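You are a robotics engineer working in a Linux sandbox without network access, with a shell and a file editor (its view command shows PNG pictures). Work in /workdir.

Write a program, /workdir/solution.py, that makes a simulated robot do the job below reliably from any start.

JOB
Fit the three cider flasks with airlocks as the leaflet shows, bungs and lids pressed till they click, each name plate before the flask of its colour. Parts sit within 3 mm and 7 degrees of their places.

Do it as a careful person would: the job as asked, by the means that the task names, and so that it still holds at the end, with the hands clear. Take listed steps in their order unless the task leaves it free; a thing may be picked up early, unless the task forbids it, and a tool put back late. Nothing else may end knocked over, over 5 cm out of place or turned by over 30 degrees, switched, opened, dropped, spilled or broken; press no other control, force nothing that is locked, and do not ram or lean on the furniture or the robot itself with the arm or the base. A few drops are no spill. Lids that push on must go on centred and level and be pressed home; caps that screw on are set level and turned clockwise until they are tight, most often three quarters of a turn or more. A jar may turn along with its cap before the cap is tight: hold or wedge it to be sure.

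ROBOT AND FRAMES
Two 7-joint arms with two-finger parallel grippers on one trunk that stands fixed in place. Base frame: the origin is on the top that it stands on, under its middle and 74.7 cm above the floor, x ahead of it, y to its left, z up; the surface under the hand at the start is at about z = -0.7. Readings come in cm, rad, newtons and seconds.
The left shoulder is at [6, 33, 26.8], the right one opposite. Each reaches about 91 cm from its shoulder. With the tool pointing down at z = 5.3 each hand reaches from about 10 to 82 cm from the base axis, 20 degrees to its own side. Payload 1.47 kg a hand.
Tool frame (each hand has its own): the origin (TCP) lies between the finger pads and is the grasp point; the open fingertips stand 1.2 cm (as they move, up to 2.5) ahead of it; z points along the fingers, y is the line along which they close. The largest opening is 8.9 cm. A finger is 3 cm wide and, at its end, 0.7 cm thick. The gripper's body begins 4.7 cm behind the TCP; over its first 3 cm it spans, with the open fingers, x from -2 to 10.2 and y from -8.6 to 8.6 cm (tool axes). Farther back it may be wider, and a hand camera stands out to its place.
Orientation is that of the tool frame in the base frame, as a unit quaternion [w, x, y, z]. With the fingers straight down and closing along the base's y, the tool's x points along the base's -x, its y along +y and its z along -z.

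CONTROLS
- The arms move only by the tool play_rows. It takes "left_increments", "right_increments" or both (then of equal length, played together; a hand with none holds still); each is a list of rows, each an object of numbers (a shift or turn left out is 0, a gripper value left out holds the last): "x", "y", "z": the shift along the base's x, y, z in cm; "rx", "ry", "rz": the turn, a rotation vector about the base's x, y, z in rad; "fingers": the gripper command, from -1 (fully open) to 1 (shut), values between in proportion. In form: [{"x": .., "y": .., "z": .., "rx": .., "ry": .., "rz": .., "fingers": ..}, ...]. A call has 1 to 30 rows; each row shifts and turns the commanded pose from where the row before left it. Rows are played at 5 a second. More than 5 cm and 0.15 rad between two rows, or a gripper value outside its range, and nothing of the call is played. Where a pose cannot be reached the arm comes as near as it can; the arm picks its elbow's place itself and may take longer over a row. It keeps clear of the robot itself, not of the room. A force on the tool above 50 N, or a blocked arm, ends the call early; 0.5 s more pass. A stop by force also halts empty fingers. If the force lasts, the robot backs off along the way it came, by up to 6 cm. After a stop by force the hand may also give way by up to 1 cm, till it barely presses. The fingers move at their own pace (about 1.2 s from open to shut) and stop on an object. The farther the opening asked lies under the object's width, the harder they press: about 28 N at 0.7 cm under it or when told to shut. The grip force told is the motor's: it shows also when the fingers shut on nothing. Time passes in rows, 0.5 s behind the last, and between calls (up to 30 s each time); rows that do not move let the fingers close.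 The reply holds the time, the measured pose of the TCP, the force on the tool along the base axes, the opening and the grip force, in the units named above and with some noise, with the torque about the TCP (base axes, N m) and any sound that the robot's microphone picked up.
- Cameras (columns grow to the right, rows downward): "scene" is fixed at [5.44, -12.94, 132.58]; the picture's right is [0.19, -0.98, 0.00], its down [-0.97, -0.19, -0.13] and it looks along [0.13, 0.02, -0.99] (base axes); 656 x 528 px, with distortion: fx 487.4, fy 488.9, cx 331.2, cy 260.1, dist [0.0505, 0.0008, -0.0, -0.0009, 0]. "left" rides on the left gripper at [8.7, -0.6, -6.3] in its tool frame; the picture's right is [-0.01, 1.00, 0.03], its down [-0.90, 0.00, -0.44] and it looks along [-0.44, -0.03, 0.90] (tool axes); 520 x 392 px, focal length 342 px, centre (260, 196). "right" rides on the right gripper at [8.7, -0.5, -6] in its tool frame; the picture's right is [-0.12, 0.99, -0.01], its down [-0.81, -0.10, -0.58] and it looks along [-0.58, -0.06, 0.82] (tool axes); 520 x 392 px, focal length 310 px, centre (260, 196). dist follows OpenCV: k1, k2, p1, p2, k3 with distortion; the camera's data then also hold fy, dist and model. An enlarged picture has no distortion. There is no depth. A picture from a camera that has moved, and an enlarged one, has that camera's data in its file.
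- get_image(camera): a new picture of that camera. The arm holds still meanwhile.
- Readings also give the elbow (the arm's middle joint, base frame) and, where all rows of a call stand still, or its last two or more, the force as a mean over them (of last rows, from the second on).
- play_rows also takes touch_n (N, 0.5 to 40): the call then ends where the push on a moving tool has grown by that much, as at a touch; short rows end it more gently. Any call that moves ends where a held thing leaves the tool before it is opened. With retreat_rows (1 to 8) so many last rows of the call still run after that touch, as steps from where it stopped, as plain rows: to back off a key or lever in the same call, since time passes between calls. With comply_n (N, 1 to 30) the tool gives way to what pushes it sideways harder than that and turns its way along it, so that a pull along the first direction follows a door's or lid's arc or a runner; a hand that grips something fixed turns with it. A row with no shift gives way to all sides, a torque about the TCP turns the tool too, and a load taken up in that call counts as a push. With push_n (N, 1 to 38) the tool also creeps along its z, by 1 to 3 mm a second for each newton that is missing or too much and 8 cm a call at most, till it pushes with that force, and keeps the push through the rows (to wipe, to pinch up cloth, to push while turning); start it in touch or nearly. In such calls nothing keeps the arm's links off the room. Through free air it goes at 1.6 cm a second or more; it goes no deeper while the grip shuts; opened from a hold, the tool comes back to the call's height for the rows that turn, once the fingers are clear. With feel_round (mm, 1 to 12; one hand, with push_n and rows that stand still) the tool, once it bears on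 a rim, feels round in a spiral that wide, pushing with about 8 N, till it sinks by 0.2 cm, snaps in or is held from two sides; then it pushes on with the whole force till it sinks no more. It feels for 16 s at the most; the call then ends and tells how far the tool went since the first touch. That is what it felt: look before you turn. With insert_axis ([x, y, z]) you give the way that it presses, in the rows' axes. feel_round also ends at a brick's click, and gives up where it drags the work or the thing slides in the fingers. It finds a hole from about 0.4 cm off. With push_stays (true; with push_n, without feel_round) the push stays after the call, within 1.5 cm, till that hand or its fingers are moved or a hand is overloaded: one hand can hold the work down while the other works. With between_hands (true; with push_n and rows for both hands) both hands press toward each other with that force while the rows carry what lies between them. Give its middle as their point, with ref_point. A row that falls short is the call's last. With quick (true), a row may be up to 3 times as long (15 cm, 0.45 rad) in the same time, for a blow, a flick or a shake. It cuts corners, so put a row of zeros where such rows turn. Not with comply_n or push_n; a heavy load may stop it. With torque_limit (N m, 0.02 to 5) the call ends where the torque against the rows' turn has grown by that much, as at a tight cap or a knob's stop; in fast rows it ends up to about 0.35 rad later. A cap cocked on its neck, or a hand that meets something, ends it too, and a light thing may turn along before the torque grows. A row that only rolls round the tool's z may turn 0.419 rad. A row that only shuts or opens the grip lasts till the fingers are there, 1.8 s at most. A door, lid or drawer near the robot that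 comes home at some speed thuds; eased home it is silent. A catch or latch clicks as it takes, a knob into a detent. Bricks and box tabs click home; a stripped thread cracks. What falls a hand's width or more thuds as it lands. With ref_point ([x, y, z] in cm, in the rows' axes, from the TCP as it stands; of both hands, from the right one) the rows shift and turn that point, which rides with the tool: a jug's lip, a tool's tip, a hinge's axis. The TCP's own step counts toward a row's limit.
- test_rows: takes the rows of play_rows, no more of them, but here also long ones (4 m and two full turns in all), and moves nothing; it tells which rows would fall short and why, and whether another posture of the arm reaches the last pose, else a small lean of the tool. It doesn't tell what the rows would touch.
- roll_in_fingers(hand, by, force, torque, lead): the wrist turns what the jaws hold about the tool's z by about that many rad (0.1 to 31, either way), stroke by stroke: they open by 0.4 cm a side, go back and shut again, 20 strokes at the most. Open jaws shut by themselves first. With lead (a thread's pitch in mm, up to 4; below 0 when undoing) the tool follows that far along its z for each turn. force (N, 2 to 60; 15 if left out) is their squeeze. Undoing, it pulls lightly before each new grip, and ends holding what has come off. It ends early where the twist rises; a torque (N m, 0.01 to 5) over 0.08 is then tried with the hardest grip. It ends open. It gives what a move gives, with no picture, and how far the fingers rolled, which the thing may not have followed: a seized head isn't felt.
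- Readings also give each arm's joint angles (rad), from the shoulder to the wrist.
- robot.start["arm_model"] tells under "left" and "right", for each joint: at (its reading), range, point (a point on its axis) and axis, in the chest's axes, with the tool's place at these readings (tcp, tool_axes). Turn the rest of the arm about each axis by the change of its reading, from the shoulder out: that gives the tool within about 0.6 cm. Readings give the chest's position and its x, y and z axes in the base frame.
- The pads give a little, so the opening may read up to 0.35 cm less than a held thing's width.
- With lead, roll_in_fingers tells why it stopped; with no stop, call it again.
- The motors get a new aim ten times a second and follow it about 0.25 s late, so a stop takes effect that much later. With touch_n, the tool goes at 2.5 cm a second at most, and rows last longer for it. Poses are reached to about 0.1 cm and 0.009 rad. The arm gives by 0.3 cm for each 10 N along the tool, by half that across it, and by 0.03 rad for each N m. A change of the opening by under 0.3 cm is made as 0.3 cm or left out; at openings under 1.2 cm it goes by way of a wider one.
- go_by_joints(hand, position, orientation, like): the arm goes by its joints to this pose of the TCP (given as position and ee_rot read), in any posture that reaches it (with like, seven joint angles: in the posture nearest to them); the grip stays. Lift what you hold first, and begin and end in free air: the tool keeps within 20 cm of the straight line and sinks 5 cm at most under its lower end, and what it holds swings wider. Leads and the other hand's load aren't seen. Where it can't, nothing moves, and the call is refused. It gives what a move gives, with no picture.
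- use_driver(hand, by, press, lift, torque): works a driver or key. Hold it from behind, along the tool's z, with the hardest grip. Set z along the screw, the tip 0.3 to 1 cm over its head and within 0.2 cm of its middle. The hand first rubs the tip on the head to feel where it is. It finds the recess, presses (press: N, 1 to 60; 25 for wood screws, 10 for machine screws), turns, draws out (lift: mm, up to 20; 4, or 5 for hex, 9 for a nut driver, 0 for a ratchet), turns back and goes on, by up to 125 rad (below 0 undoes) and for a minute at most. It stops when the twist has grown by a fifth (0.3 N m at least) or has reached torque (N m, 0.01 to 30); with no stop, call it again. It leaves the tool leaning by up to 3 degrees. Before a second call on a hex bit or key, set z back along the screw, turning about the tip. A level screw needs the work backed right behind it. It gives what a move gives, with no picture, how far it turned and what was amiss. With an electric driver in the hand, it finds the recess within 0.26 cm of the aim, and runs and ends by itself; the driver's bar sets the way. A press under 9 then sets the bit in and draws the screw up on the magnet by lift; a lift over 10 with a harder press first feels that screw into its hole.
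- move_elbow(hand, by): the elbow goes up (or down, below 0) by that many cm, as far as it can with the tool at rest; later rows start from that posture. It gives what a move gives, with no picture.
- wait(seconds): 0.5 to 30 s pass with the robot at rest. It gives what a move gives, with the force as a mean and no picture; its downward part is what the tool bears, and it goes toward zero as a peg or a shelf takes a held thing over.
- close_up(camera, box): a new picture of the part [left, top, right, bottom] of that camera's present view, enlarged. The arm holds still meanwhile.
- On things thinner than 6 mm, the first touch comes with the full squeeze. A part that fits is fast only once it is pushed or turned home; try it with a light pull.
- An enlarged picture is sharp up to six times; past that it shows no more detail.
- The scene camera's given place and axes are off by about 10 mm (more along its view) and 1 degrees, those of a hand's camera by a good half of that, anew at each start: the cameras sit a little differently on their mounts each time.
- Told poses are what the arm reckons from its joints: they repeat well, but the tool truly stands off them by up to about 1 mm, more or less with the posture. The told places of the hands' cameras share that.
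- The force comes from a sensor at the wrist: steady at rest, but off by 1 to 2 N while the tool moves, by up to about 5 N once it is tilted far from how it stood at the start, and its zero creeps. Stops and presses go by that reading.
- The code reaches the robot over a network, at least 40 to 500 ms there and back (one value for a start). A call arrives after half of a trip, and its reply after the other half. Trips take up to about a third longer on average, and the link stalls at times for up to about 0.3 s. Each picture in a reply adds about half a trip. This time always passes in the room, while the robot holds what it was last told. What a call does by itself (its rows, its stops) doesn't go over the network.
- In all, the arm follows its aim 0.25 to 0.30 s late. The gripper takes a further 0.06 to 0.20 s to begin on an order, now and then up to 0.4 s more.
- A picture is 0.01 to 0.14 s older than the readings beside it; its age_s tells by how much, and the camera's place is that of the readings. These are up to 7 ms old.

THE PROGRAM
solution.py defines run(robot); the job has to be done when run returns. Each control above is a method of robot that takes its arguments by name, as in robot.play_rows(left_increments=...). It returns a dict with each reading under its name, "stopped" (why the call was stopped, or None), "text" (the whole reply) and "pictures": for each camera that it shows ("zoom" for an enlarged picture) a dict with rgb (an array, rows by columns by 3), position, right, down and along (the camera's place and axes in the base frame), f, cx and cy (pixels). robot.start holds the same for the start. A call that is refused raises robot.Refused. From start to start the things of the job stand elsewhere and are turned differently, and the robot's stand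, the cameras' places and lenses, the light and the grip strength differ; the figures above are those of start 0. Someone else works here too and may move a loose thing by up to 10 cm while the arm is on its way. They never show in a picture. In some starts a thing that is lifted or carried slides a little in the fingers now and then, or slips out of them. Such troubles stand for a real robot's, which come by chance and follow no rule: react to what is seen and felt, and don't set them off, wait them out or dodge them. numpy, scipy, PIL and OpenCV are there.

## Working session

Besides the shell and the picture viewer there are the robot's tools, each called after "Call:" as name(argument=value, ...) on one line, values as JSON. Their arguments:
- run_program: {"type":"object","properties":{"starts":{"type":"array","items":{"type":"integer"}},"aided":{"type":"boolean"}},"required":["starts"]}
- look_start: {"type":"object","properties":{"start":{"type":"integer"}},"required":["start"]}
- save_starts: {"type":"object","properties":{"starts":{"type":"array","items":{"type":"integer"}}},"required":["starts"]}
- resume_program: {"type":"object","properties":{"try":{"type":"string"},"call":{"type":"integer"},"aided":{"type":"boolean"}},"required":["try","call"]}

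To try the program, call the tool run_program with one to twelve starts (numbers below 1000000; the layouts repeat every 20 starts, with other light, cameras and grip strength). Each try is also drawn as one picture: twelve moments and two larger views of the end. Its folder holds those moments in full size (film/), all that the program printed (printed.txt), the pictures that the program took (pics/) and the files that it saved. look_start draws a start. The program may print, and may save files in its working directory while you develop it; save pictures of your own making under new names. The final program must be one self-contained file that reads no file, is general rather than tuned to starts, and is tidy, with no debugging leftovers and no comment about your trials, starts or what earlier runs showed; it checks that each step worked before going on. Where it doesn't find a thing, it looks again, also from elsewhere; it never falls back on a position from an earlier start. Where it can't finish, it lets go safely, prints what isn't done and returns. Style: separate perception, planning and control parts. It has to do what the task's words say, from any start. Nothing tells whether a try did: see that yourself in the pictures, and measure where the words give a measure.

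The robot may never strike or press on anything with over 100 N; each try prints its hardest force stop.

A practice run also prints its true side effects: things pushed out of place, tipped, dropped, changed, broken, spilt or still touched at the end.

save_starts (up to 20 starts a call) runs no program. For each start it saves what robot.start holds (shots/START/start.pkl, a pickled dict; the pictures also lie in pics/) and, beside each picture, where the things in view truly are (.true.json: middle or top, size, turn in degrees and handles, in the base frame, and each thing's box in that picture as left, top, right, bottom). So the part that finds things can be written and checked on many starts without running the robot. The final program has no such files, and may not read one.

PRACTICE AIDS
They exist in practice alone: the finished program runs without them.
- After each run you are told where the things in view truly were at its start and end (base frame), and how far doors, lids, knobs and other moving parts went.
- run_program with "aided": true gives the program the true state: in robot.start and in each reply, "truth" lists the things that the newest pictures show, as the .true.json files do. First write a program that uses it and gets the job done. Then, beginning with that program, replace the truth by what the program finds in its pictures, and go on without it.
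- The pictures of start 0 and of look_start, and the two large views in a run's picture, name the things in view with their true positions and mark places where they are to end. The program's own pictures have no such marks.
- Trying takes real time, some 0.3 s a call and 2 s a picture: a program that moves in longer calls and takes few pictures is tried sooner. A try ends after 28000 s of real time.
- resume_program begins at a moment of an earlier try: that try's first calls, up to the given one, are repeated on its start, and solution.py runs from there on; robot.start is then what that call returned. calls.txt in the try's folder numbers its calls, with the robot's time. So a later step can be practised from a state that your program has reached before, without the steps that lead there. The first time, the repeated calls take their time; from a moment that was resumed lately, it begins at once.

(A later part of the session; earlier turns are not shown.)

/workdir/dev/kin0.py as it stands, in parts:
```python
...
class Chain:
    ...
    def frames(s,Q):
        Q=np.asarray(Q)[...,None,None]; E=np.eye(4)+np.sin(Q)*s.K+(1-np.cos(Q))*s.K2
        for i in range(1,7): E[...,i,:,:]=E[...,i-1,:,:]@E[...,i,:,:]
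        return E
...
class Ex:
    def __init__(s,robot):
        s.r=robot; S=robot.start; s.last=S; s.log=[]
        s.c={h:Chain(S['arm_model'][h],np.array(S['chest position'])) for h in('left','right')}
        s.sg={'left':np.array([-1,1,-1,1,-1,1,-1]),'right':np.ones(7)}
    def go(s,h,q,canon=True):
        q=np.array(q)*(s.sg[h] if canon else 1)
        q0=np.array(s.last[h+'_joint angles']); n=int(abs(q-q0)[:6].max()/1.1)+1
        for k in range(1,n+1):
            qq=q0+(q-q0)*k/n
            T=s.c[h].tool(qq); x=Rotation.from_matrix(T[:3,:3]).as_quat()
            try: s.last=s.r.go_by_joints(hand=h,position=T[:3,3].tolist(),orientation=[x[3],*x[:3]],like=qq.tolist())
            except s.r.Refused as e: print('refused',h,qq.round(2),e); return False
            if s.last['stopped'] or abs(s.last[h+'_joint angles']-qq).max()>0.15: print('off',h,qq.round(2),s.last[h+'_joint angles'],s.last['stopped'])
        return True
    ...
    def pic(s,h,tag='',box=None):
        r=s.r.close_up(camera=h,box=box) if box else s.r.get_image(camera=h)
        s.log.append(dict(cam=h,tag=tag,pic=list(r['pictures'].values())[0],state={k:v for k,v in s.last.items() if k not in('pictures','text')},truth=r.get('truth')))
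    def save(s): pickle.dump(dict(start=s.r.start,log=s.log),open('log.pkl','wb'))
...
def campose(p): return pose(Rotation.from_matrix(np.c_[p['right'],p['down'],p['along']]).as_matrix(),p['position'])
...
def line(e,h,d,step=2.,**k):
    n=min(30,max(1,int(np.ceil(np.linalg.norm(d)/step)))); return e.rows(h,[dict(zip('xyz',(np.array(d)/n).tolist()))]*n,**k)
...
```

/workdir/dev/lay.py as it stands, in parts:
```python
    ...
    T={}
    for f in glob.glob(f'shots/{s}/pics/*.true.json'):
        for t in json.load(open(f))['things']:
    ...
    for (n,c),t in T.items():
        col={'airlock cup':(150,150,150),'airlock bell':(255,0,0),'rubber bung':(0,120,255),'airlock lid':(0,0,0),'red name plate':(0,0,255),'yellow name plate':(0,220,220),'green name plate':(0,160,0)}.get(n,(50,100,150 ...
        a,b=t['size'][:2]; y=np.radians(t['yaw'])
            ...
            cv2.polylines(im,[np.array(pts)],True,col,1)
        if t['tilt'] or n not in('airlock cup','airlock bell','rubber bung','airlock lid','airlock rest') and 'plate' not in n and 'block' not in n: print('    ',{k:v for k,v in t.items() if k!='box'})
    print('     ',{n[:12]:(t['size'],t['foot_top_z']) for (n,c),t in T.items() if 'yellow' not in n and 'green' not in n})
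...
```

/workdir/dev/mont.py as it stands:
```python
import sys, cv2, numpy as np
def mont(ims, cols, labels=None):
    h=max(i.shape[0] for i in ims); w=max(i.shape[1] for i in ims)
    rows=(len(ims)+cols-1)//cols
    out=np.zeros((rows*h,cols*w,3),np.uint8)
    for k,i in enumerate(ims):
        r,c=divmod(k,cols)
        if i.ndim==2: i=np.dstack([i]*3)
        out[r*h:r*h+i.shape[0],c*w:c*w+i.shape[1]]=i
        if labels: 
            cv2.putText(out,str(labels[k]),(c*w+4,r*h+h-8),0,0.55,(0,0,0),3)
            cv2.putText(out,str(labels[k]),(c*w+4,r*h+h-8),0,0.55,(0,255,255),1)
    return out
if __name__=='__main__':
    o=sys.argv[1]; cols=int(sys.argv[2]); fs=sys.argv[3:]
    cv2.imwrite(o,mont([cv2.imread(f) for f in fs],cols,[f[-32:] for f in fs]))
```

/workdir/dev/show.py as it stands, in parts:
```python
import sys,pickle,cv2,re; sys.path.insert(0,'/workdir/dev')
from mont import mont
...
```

View /workdir/tmp/a.jpg

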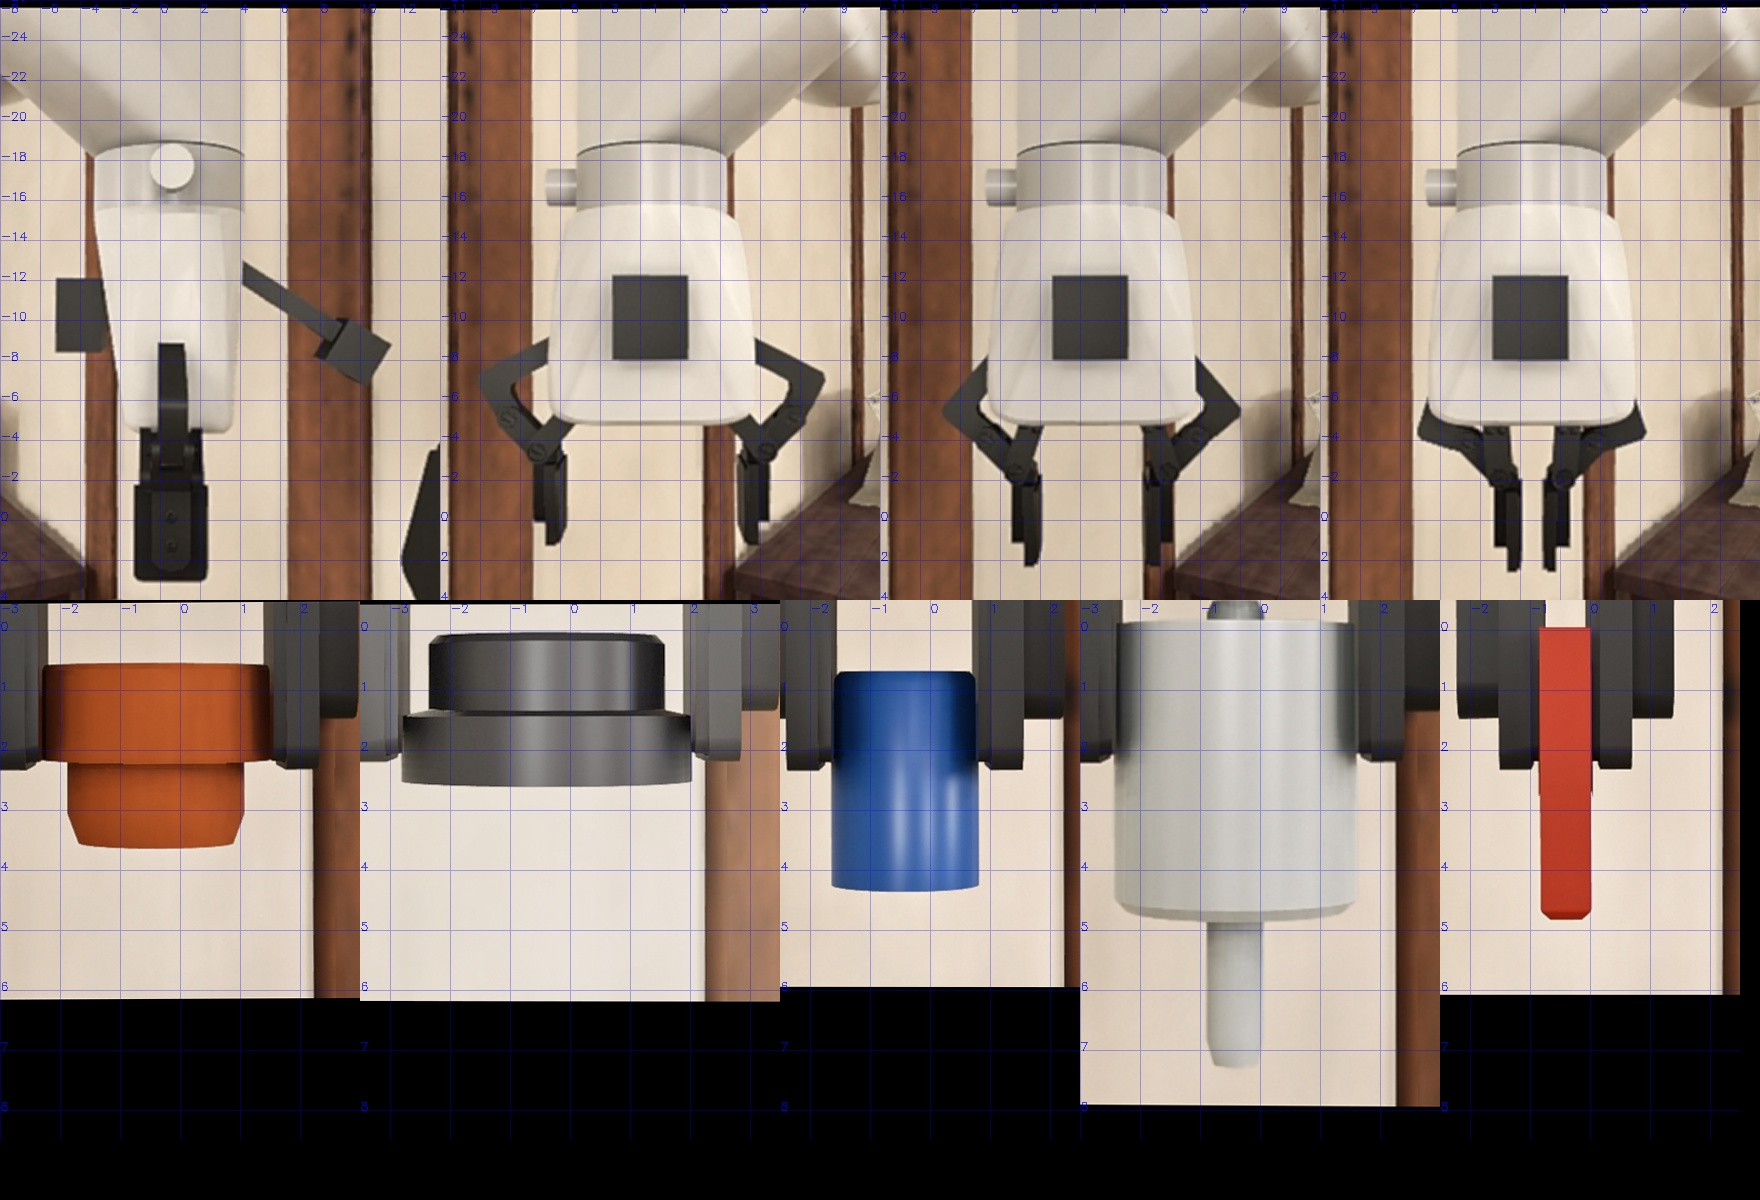

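```bash
cd /workdir
cat > tmp/t.py <<'E'
import sys,json,glob; sys.path.insert(0,'/workdir/dev')
from kin0 import *
from mont import mont
import cv2
V=[]
for s in range(20):
    if s==14: continue
    S=pickle.load(open(f'shots/{s}/start.pkl','rb')); p=S['pictures']['scene']
    T=[t for t in json.load(open(f'shots/{s}/pics/000_scene.true.json'))['things'] if 'box' in t and t['size'][0]<6]
    K=np.array([[p['f'],0,p['cx']],[0,p['fy'],p['cy']],[0,0,1]]); Ci=np.linalg.inv(campose(p))
    X=np.array([t['centre'] for t in T],float); U=np.array([[(t['box'][0]+t['box'][2])/2,(t['box'][1]+t['box'][3])/2] for t in T])
    rv=cv2.Rodrigues(Ci[:3,:3])[0]; off=np.median(U-cv2.projectPoints(X,rv,Ci[:3,3],K,p['dist'])[0][:,0],0); K[:2,2]+=off-.5
    im=p['rgb'].astype(float)+3; ch=np.log(im[...,0]/im[...,2])
    for h in('left','right'):
        c=Chain(S['arm_model'][h],np.array(S['chest position'])); E=c.frames(S[h+'_joint angles'])
        V.append((c,E,rv,Ci[:3,3],K,p['dist'],ch,np.median([ch[int(u[1]),min(655,int(u[0])+18)] for u in U])))
ims=[]
for j,(z0,z1) in ((-1,(-28,-6)),(0,(-16,10)),(1,(-8,24)),(2,(14,38)),(3,(22,52)),(4,(42,72)),(5,(54,76))):
    g=np.stack(np.meshgrid(np.arange(-18,14,.7),np.arange(-16,16,.7),np.arange(z1,z1-32,-.7),indexing='ij'),-1); P=g.reshape(-1,3); n=np.zeros(len(P)); k=n.copy()
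    for c,E,rv,t,K,d,ch,tc in V:
        F=E[j] if j>=0 else np.eye(4); W=(P+c.point[0])@F[:3,:3].T+F[:3,3]; Q=W@cv2.Rodrigues(rv)[0].T+t; x=Q[:,:2]/Q[:,2:]; r2=(x*x).sum(1,keepdims=True); u=(x*(1+d[0]*r2+d[1]*r2*r2)*[K[0,0],K[1,1]]+K[:2,2]).round().astype(int)
        ok=(u>=0).all(1)&(u[:,0]<656)&(u[:,1]<528); n+=ok; k[ok]+=ch[u[ok,1],u[ok,0]]<0.17
    v=(k/np.maximum(n,1)).reshape(g.shape[:3]); v=np.clip((v-.8)/.17,0,1)
    for ax,o in((1,-18),(0,-16)):
        im=cv2.cvtColor(cv2.resize((v.max(ax).T*255).astype('uint8'),None,fx=5.6,fy=5.6),cv2.COLOR_GRAY2BGR)
        for x in range(-15,15,5): cv2.line(im,(int((x-o)*8+3),0),(int((x-o)*8+3),999),(0,0,255) if x==0 else (255,120,0))
        for z in range(-30,80,5): cv2.line(im,(0,int((z1-z)*8+3)),(999,int((z1-z)*8+3)),(255,120,0)); cv2.putText(im,str(z),(0,int((z1-z)*8+3)),0,.4,(0,255,0))
        ims.append(im)
cv2.imwrite('tmp/a.jpg',mont(ims[::2]+ims[1::2],7,[f'    L{j} {a}z' for a in'xy' for j in range(7)]))
E
timeout 300 python3 tmp/t.py
```

```text
/workdir/tmp/t.py:21: RuntimeWarning: invalid value encountered in cast
  F=E[j] if j>=0 else np.eye(4); W=(P+c.point[0])@F[:3,:3].T+F[:3,3]; Q=W@cv2.Rodrigues(rv)[0].T+t; x=Q[:,:2]/Q[:,2:]; r2=(x*x).sum(1,keepdims=True); u=(x*(1+d[0]*r2+d[1]*r2*r2)*[K[0,0],K[1,1]]+K[:2,2]).round().astype(int)
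```

View /workdir/tmp/a.jpg

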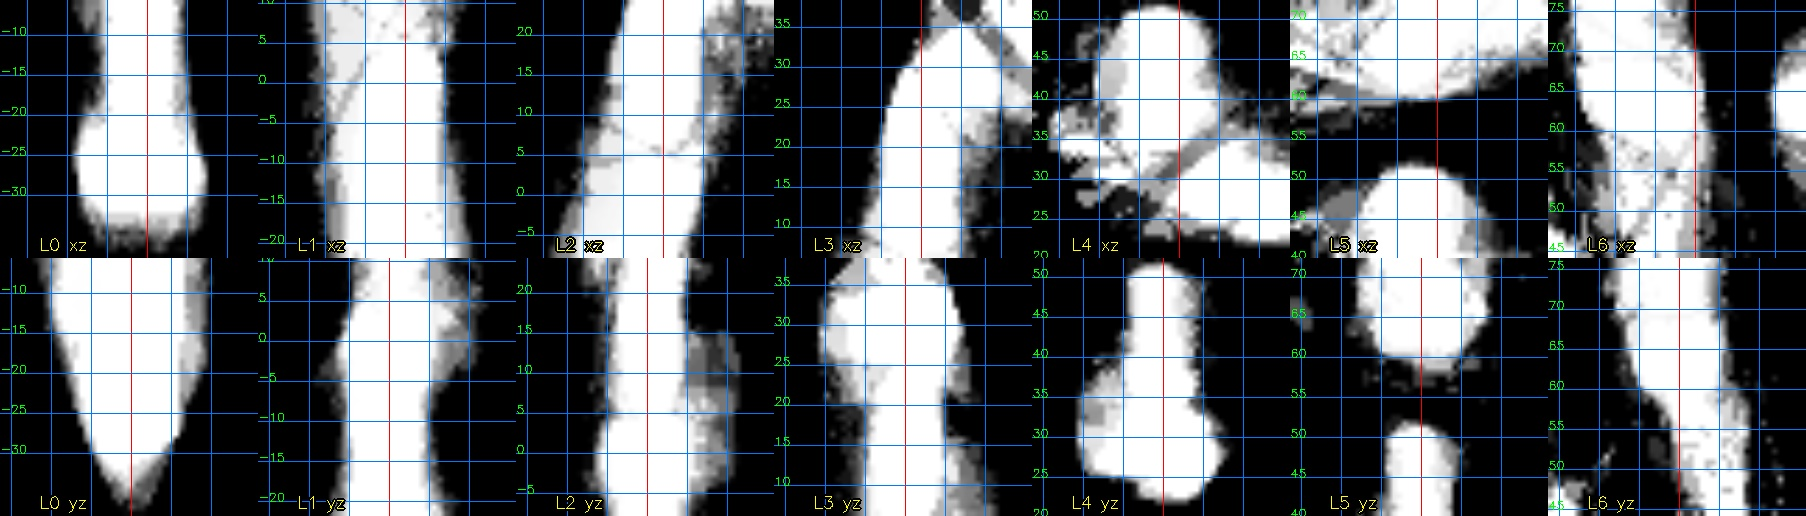

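```bash
cd /workdir; cat > tmp/t.py <<'E'
import sys,json,glob; sys.path.insert(0,'/workdir/dev')
from kin0 import *
import cv2
im=np.full((700,900,3),255,np.uint8); P=lambda a,b:(int(330+a*220),int(480-b*200))
for k in np.arange(-2,3,.5):
    cv2.line(im,P(k,-3),P(k,3),(220,220,220)); cv2.line(im,P(-3,k),P(3,k),(220,220,220)); cv2.putText(im,str(k),P(k,-1.05),0,.4,0); cv2.putText(im,str(k),P(-1.45,k),0,.4,0)
col={'airlock cup':(150,150,150),'airlock bell':(255,0,0),'rubber bung':(0,120,255),'airlock lid':(0,0,0),'red name plate':(0,0,255),'yellow name plate':(0,220,220),'green name plate':(0,160,0),'airlock rest':(255,0,255)}
rel={}
for s in range(20):
    S=pickle.load(open(f'shots/{s}/start.pkl','rb'))
    for f in glob.glob(f'shots/{s}/pics/*.true.json'):
        rgb=np.log(S['pictures'][f.split('_')[-1].split('.')[0]]['rgb']+8.)
        for t in json.load(open(f))['things']:
            if t['name'] not in col or not t.get('box'): continue
            l,u,r,b=t['box']; w,h=r-l,b-u
            if min(w,h)<9 or l<8 or u<8 or r>rgb.shape[1]-8 or b>rgb.shape[0]-8: continue
            c=np.median(rgb[u+h//4:b-h//4,l+w//4:r-w//4].reshape(-1,3),0)
            o=np.median(np.vstack([rgb[u-7,l-7:r+7],rgb[b+6,l-7:r+7],rgb[u:b,l-7],rgb[u:b,r+6]]),0)
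            cv2.circle(im,P(c[0]-c[1],c[1]-c[2]),2,col[t['name']],-1); cv2.circle(im,P(o[0]-o[1],o[1]-o[2]),1,(200,200,0),-1)
            if 'cup' in t['name']: c=np.percentile(rgb[u:b,l:r].reshape(-1,3),85,axis=0)
            rel.setdefault(t['name'],[]).append(c-o)
for k,v in rel.items(): print(k,np.percentile(v,[3,50,97],axis=0).T.round(2).tolist())
cv2.imwrite('tmp/a.png',im)
E
timeout 300 python3 tmp/t.py
```

```text
airlock cup [[0.04, 0.37, 0.84], [0.16, 0.52, 0.97], [0.28, 0.77, 1.3]]
airlock bell [[-1.49, -1.03, -0.65], [-0.88, -0.31, -0.04], [-0.32, 0.42, 0.86]]
red name plate [[-0.25, 0.27, 0.51], [-0.8, -0.61, -0.33], [-0.84, -0.5, -0.18]]
yellow name plate [[-0.19, 0.48, 0.73], [-0.28, 0.45, 0.71], [-1.01, -0.3, 0.04]]
green name plate [[-0.93, -0.51, -0.21], [-0.32, 0.13, 0.38], [-0.57, -0.17, 0.28]]
rubber bung [[-0.21, 0.11, 0.56], [-0.74, -0.44, -0.04], [-1.09, -0.63, -0.16]]
airlock lid [[-1.46, -1.04, -0.54], [-1.33, -0.94, -0.42], [-1.24, -0.69, -0.18]]
airlock rest [[-0.3, -0.08, 0.08], [-0.3, -0.05, 0.13], [-0.22, -0.0, 0.34]]
```

View /workdir/tmp/a.png

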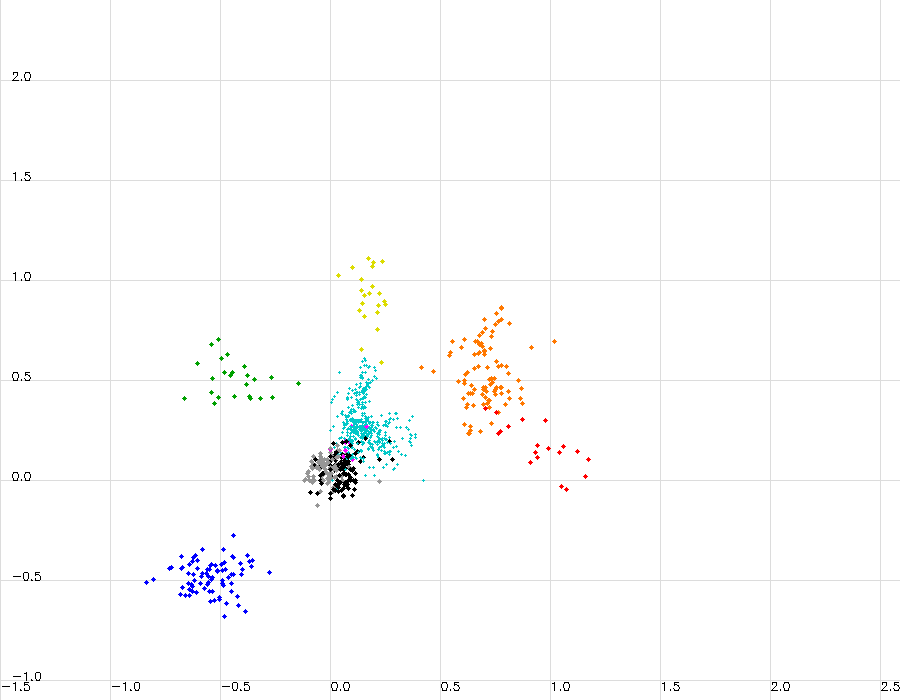

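```bash
cd /workdir; ls -la . dev src data runs; cat dev/kin0.py; cat solution.py
```

```text
.:
total 48
drwxr-xr-x 10 agent agent 4096 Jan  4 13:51 .
drwxr-xr-x 22 root  root  4096 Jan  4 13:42 ..
drwxr-xr-x  2 agent agent 4096 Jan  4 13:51 data
drwxr-xr-x  3 agent agent 4096 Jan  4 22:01 dev
drwxr-xr-x  2 agent agent 4096 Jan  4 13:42 pics
drwxr-xr-x 12 agent agent 4096 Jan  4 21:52 runs
drwxr-xr-x 22 agent agent 4096 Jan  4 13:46 shots
-rw-r--r--  1 agent agent 2990 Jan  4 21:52 solution.py
drwxr-xr-x  2 agent agent 4096 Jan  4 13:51 src
drwxr-xr-x  3 agent agent 4096 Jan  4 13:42 start0
drwxr-xr-x  2 agent agent 4096 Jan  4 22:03 tmp

data:
total 8
drwxr-xr-x  2 agent agent 4096 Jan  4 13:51 .
drwxr-xr-x 10 agent agent 4096 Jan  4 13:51 ..

dev:
total 32
drwxr-xr-x  3 agent agent 4096 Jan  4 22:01 .
drwxr-xr-x 10 agent agent 4096 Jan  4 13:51 ..
drwxr-xr-x  2 agent agent 4096 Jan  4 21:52 __pycache__
-rw-r--r--  1 agent agent 5271 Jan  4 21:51 kin0.py
-rw-r--r--  1 agent agent 1621 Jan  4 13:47 lay.py
-rw-r--r--  1 agent agent  716 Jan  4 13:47 mont.py
-rw-r--r--  1 agent agent  442 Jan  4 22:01 show.py

runs:
total 48
drwxr-xr-x 12 agent agent 4096 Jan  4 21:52 .
drwxr-xr-x 10 agent agent 4096 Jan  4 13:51 ..
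drwxr-xr-x  3 agent agent 4096 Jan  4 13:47 002_start1
drwxr-xr-x  4 agent agent 4096 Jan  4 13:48 003_start1
drwxr-xr-x  4 agent agent 4096 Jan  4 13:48 003_start7
drwxr-xr-x  4 agent agent 4096 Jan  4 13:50 004_start39
drwxr-xr-x  4 agent agent 4096 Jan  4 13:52 005_start18
drwxr-xr-x  4 agent agent 4096 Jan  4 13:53 006_start18
drwxr-xr-x  4 agent agent 4096 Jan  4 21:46 007_start18
drwxr-xr-x  4 agent agent 4096 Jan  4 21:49 008_start33
drwxr-xr-x  4 agent agent 4096 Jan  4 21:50 008_start35
drwxr-xr-x  4 agent agent 4096 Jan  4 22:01 009_start18

src:
total 8
drwxr-xr-x  2 agent agent 4096 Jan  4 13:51 .
drwxr-xr-x 10 agent agent 4096 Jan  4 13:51 ..
import numpy as np, pickle, time
from scipy.spatial.transform import Rotation
def pose(R=np.eye(3),p=(0,0,0)):
    T=np.eye(4); T[:3,:3]=R; T[:3,3]=p; return T
def unit(v): v=np.asarray(v,float); return v/np.linalg.norm(v,axis=-1,keepdims=True)
def skew(a): return np.array([[0,-a[2],a[1]],[a[2],0,-a[0]],[-a[1],a[0],0]])
class Chain:
    def __init__(s,m,chest):
        back=np.eye(4); s.axis=[]; s.point=[]
        for p,a,q in zip(m['point'],m['axis'],m['at']):
            p=back[:3,:3]@(np.array(p)+chest)+back[:3,3]; a=unit(back[:3,:3]@a)
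            s.axis.append(a); s.point.append(p)
            R=Rotation.from_rotvec(-q*a).as_matrix(); back=pose(R,p-R@p)@back
        s.axis=np.array(s.axis); s.point=np.array(s.point)
        s.home=back@pose(Rotation.from_matrix(np.array(m['tool_axes']).T).as_matrix(),np.array(m['tcp'])+chest)
        s.lo,s.hi=np.array(m['range']).T
        s.K=np.zeros((7,4,4))
        for i in range(7): s.K[i,:3,:3]=skew(s.axis[i]); s.K[i,:3,3]=-np.cross(s.axis[i],s.point[i])
        s.K2=s.K@s.K
    def frames(s,Q):
        Q=np.asarray(Q)[...,None,None]; E=np.eye(4)+np.sin(Q)*s.K+(1-np.cos(Q))*s.K2
        for i in range(1,7): E[...,i,:,:]=E[...,i-1,:,:]@E[...,i,:,:]
        return E
    def tool(s,Q): return s.frames(Q)[...,6,:,:]@s.home
    def solve(s,G,q,it=100):
        q=np.array(q,float)
        for _ in range(it):
            E=s.frames(q); T=E[6]@s.home
            a=np.einsum('jab,jb->ja',E[:,:3,:3],s.axis); p=np.einsum('jab,jb->ja',E[:,:3,:3],s.point)+E[:,:3,3]
            J=np.hstack([np.cross(a,T[:3,3]-p)/30,a]).T
            e=np.r_[(G[:3,3]-T[:3,3])/30,Rotation.from_matrix(G[:3,:3]@T[:3,:3].T).as_rotvec()]
            d=J.T@np.linalg.solve(J@J.T+1e-3*np.eye(6),e); q=np.clip(q+d/max(1,abs(d).max()/0.3),s.lo+.05,s.hi-.05)
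        return q,np.linalg.norm(e)
class Ex:
    def __init__(s,robot):
        s.r=robot; S=robot.start; s.last=S; s.log=[]
        s.c={h:Chain(S['arm_model'][h],np.array(S['chest position'])) for h in('left','right')}
        s.sg={'left':np.array([-1,1,-1,1,-1,1,-1]),'right':np.ones(7)}
    def go(s,h,q,canon=True):
        q=np.array(q)*(s.sg[h] if canon else 1)
        q0=np.array(s.last[h+'_joint angles']); n=int(abs(q-q0)[:6].max()/1.1)+1
        for k in range(1,n+1):
            qq=q0+(q-q0)*k/n
            T=s.c[h].tool(qq); x=Rotation.from_matrix(T[:3,:3]).as_quat()
            try: s.last=s.r.go_by_joints(hand=h,position=T[:3,3].tolist(),orientation=[x[3],*x[:3]],like=qq.tolist())
            except s.r.Refused as e: print('refused',h,qq.round(2),e); return False
            if s.last['stopped'] or abs(s.last[h+'_joint angles']-qq).max()>0.15: print('off',h,qq.round(2),s.last[h+'_joint angles'],s.last['stopped'])
        return True
    def rows(s,h,rows,**k):
        s.last=s.r.play_rows(**{h+'_increments':rows},**k); return s.last
    def pic(s,h,tag='',box=None):
        r=s.r.close_up(camera=h,box=box) if box else s.r.get_image(camera=h)
        s.log.append(dict(cam=h,tag=tag,pic=list(r['pictures'].values())[0],state={k:v for k,v in s.last.items() if k not in('pictures','text')},truth=r.get('truth')))
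    def save(s): pickle.dump(dict(start=s.r.start,log=s.log),open('log.pkl','wb'))
def watchdog(sec):
    import signal, faulthandler
    def h(*a): raise SystemError('watchdog')
    try: signal.signal(signal.SIGALRM,h); signal.alarm(int(sec))
    except ValueError: pass
    faulthandler.dump_traceback_later(sec+60,exit=True,file=open('watchdog.txt','w'))
def campose(p): return pose(Rotation.from_matrix(np.c_[p['right'],p['down'],p['along']]).as_matrix(),p['position'])
def toolpose(r,h):
    w,x,y,z=r[h+'_ee_rot']; return pose(Rotation.from_quat([x,y,z,w]).as_matrix(),r[h+'_position'])
def lookat(eye,tgt,down):
    z=unit(np.array(tgt)-eye); x=unit(np.cross(down,z)); return pose(np.c_[x,np.cross(z,x),z],eye)
def downpose(p,yaw):
    x=np.array([np.cos(yaw),np.sin(yaw),0]); z=np.array([0,0,-1.]); return pose(np.c_[x,np.cross(z,x),z],p)
def best(e,h,G):
    c=e.c[h]; d=G[:2,3]-c.point[0,:2]; a=np.arctan2(d[1],d[0])*e.sg[h][0]; out=[]
    for j7 in(-2,0,2):
        for j6 in(1.5,0.4,-0.7):
            q,err=c.solve(G,np.array([a,0.1,0,1.8,0,j6,j7])*e.sg[h],50)
            if err<1e-4: out.append((abs(q[2])+abs(q[4])+0.3*abs(q[6])+abs(q[0]*e.sg[h][0]-a),q))
    if not out: print('no ik',h,G[:3,3]); return None
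    return min(out,key=lambda o:o[0])[1]
def goto(e,h,G):
    q=best(e,h,G); return q is not None and e.go(h,q,False)
def line(e,h,d,step=2.,**k):
    n=min(30,max(1,int(np.ceil(np.linalg.norm(d)/step)))); return e.rows(h,[dict(zip('xyz',(np.array(d)/n).tolist()))]*n,**k)
def fing(e,h,w): return e.rows(h,[{'fingers':float(np.clip(1-2*w/8.88,-1,1))}])
def boxat(C,f,P,r):
    d=np.linalg.inv(C)@[*P,1]; u=260+f*d[0]/d[2]; v=196+f*d[1]/d[2]; r=f*r/d[2]
    return [int(max(0,u-r*1.33)),int(max(0,v-r)),int(min(520,u+r*1.33)),int(min(392,v+r))]
class Mock:
    class Refused(Exception): pass
    def __init__(s,S): s.start=S; s.S=dict(S)
    def go_by_joints(s,hand,position,orientation,like):
        s.S={**s.S,hand+'_joint angles':np.array(like),hand+'_position':position,hand+'_ee_rot':orientation}; print(hand,np.round(like,2),np.round(position,1)); return s.S
    def __getattr__(s,n): return lambda **k:s.S
import sys; sys.path.insert(0,'/workdir/dev')
from kin0 import *
def run(robot):
    watchdog(900); e=Ex(robot); S=robot.start
    M={h:np.linalg.inv(toolpose(S,h))@campose(S['pictures'][h]) for h in e.c}
    sc=S['pictures']['scene']; d=sc['along']+sc['right']*(299-sc['cx'])/sc['f']+sc['down']*(253-sc['cy'])/sc['f']
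    N1=sc['position']+d*(16.7-sc['position'][2])/d[2]; ex=sc['right']; ey=np.cross([0,0,1],ex); N=N1+12*ex; print(N)
    up=np.array([0,0,1.])
    def look(h,eye,tgt,down):
        if goto(e,h,lookat(np.array(eye),tgt,down)@np.linalg.inv(M[h])): e.pic(h,'rack')
    try:
        line(e,'left',[0,0,8]); e.go('left',[0.3,-0.6,0,1.85,0,1.63,0])
        for o,t,dn in (((0,-8,30),(0,-3,-8),-ex),((-14,-6,27),(-2,-3,-8),-ey+ex),((0,8,28),(0,-3,-8),-ey),((16,-8,25),(2,-3,-8),-ey-ex),((12,-8,20),(10,-4,-8),-ex),((-8,-9,20),(-10,-4,-8),ex)):
            f=lambda o:N+o[0]*ex+o[1]*ey+o[2]*up
            look('right',f(o),f(t),dn)
        e.go('right',[-0.3,-0.4,0,1.85,0,1.63,0])
        C=lookat(np.array([34,-1,49.]),[52,-23,47],-up); QL=best(e,'left',C@np.linalg.inv(M['left'])); e.go('left',QL,False); away=QL-[0.9,0,0,0,0,0,0]; Y=0.686; fl=S['pictures']['left']['f']
        P=np.array([54,-25.5,44.])
        for yaw in(0,-1.57):
            goto(e,'right',downpose(P-[0,0,6],yaw+Y))
            for w in((8.9,5.2,1.0) if yaw else (8.9,)): fing(e,'right',w); e.pic('left','grip'); e.pic('right','fing')
        for name,p,z,w,yaw in(('bung',(51.5,-29.7),3.3,4.1,0),('lid',(57.1,-53.3),2.3,4.8,0),('plate',(41.3,-63.6),5.0,0.8,np.radians(138-180)),('bell',(16.4,-6.4),4.0,2.4,2.0),('cup',(37.8,8.0),7.0,4.1,1.2)):
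            if name in('bell','cup'): e.go('left',away,False)
            goto(e,'right',downpose([*p,28],yaw)); fing(e,'right',w+1.5)
            line(e,'right',[0,0,z+9-28],4); e.pic('right',name+'_above')
            line(e,'right',np.array([*p,z])-e.last['right_position'])
            r=fing(e,'right',w-0.7); print(name,r['right_position'],r['right_gripper_width'],r['right_gripper_force'],r['right_force'],r['stopped'])
            line(e,'right',[0,0,28-z],4); goto(e,'right',downpose(P+[0,0,6],Y)); e.pic('right',name+'_held'); 
            if name in('bell','cup'): e.go('left',QL,False)
            e.pic('left',name+'_side',boxat(C,fl,P+[0,0,3],5))
            e.rows('right',[{'rz':-0.39}]*4); e.pic('left',name+'_side',boxat(C,fl,P+[0,0,3.5],5 if name=='cup' else 3.2))
            e.rows('right',[{'rx':0.14*np.cos(Y),'ry':0.14*np.sin(Y)}]*7); e.pic('left',name+'_under',boxat(C,fl,P+[-1.3,1.5,4.5],4)); e.rows('right',[{'rx':-0.14*np.cos(Y),'ry':-0.14*np.sin(Y)}]*7)
            if name in('bell','cup'): e.go('left',away,False)
            goto(e,'right',downpose([*p,28],yaw)); line(e,'right',np.array([*p,z+2])-e.last['right_position'],4)
            r=line(e,'right',[0,0,-2.3],0.2,touch_n=3); print(r['right_position'],r['right_force'],r['stopped'])
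            fing(e,'right',w+1.5); line(e,'right',[0,0,28-z],4)
    finally: e.save()
```

View /workdir/start0/pics/000_scene.png

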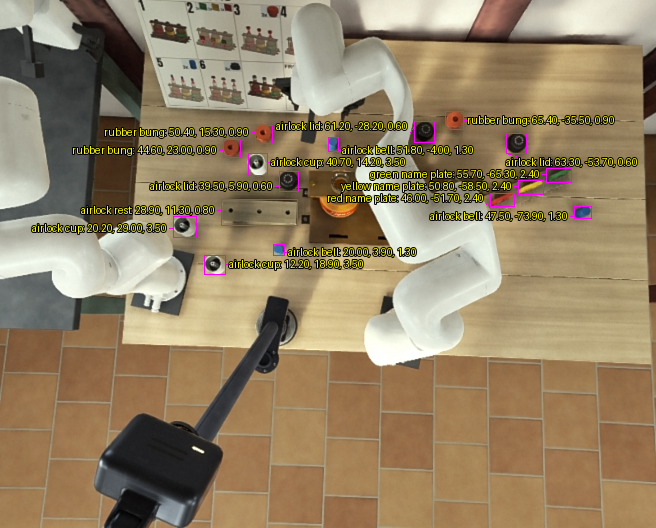

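```bash
cd /workdir; cat dev/show.py dev/mont.py; python dev/show.py runs/009_start18 rack 3 1.0; cp tmp/a.jpg tmp/b.jpg; python dev/show.py runs/008_start35 '.' 4 0.8; ls runs/003_start7/pics runs/003_start1/pics
```

```text
import sys,pickle,cv2,re; sys.path.insert(0,'/workdir/dev')
from mont import mont
L=pickle.load(open(sys.argv[1]+'/log.pkl','rb'))['log']; k=float(sys.argv[4]) if len(sys.argv)>4 else 1
S=[(i,l) for i,l in enumerate(L) if re.search(sys.argv[2],l['tag'])]
cv2.imwrite('/workdir/tmp/a.jpg',mont([cv2.resize(l['pic']['rgb'][...,::-1],None,fx=k,fy=k,interpolation=cv2.INTER_AREA) for i,l in S],int(sys.argv[3]),[f"{i} {l['tag']}" for i,l in S]))
import sys, cv2, numpy as np
def mont(ims, cols, labels=None):
    h=max(i.shape[0] for i in ims); w=max(i.shape[1] for i in ims)
    rows=(len(ims)+cols-1)//cols
    out=np.zeros((rows*h,cols*w,3),np.uint8)
    for k,i in enumerate(ims):
        r,c=divmod(k,cols)
        if i.ndim==2: i=np.dstack([i]*3)
        out[r*h:r*h+i.shape[0],c*w:c*w+i.shape[1]]=i
        if labels: 
            cv2.putText(out,str(labels[k]),(c*w+4,r*h+h-8),0,0.55,(0,0,0),3)
            cv2.putText(out,str(labels[k]),(c*w+4,r*h+h-8),0,0.55,(0,255,255),1)
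    return out
if __name__=='__main__':
    o=sys.argv[1]; cols=int(sys.argv[2]); fs=sys.argv[3:]
    cv2.imwrite(o,mont([cv2.imread(f) for f in fs],cols,[f[-32:] for f in fs]))
runs/003_start1/pics:
000_left.json
000_left.png
000_right.json
000_right.png
000_scene.json
000_scene.png
001_zoom.json
001_zoom.png
002_zoom.json
002_zoom.png
003_zoom.json
003_zoom.png
004_zoom.json
004_zoom.png

runs/003_start7/pics:
000_left.json
000_left.png
000_right.json
000_right.png
000_scene.json
000_scene.png
001_zoom.json
001_zoom.png
002_zoom.json
002_zoom.png
003_zoom.json
003_zoom.png
004_zoom.json
004_zoom.png
005_zoom.json
005_zoom.png
006_zoom.json
006_zoom.png
007_zoom.json
007_zoom.png
008_zoom.json
008_zoom.png
```

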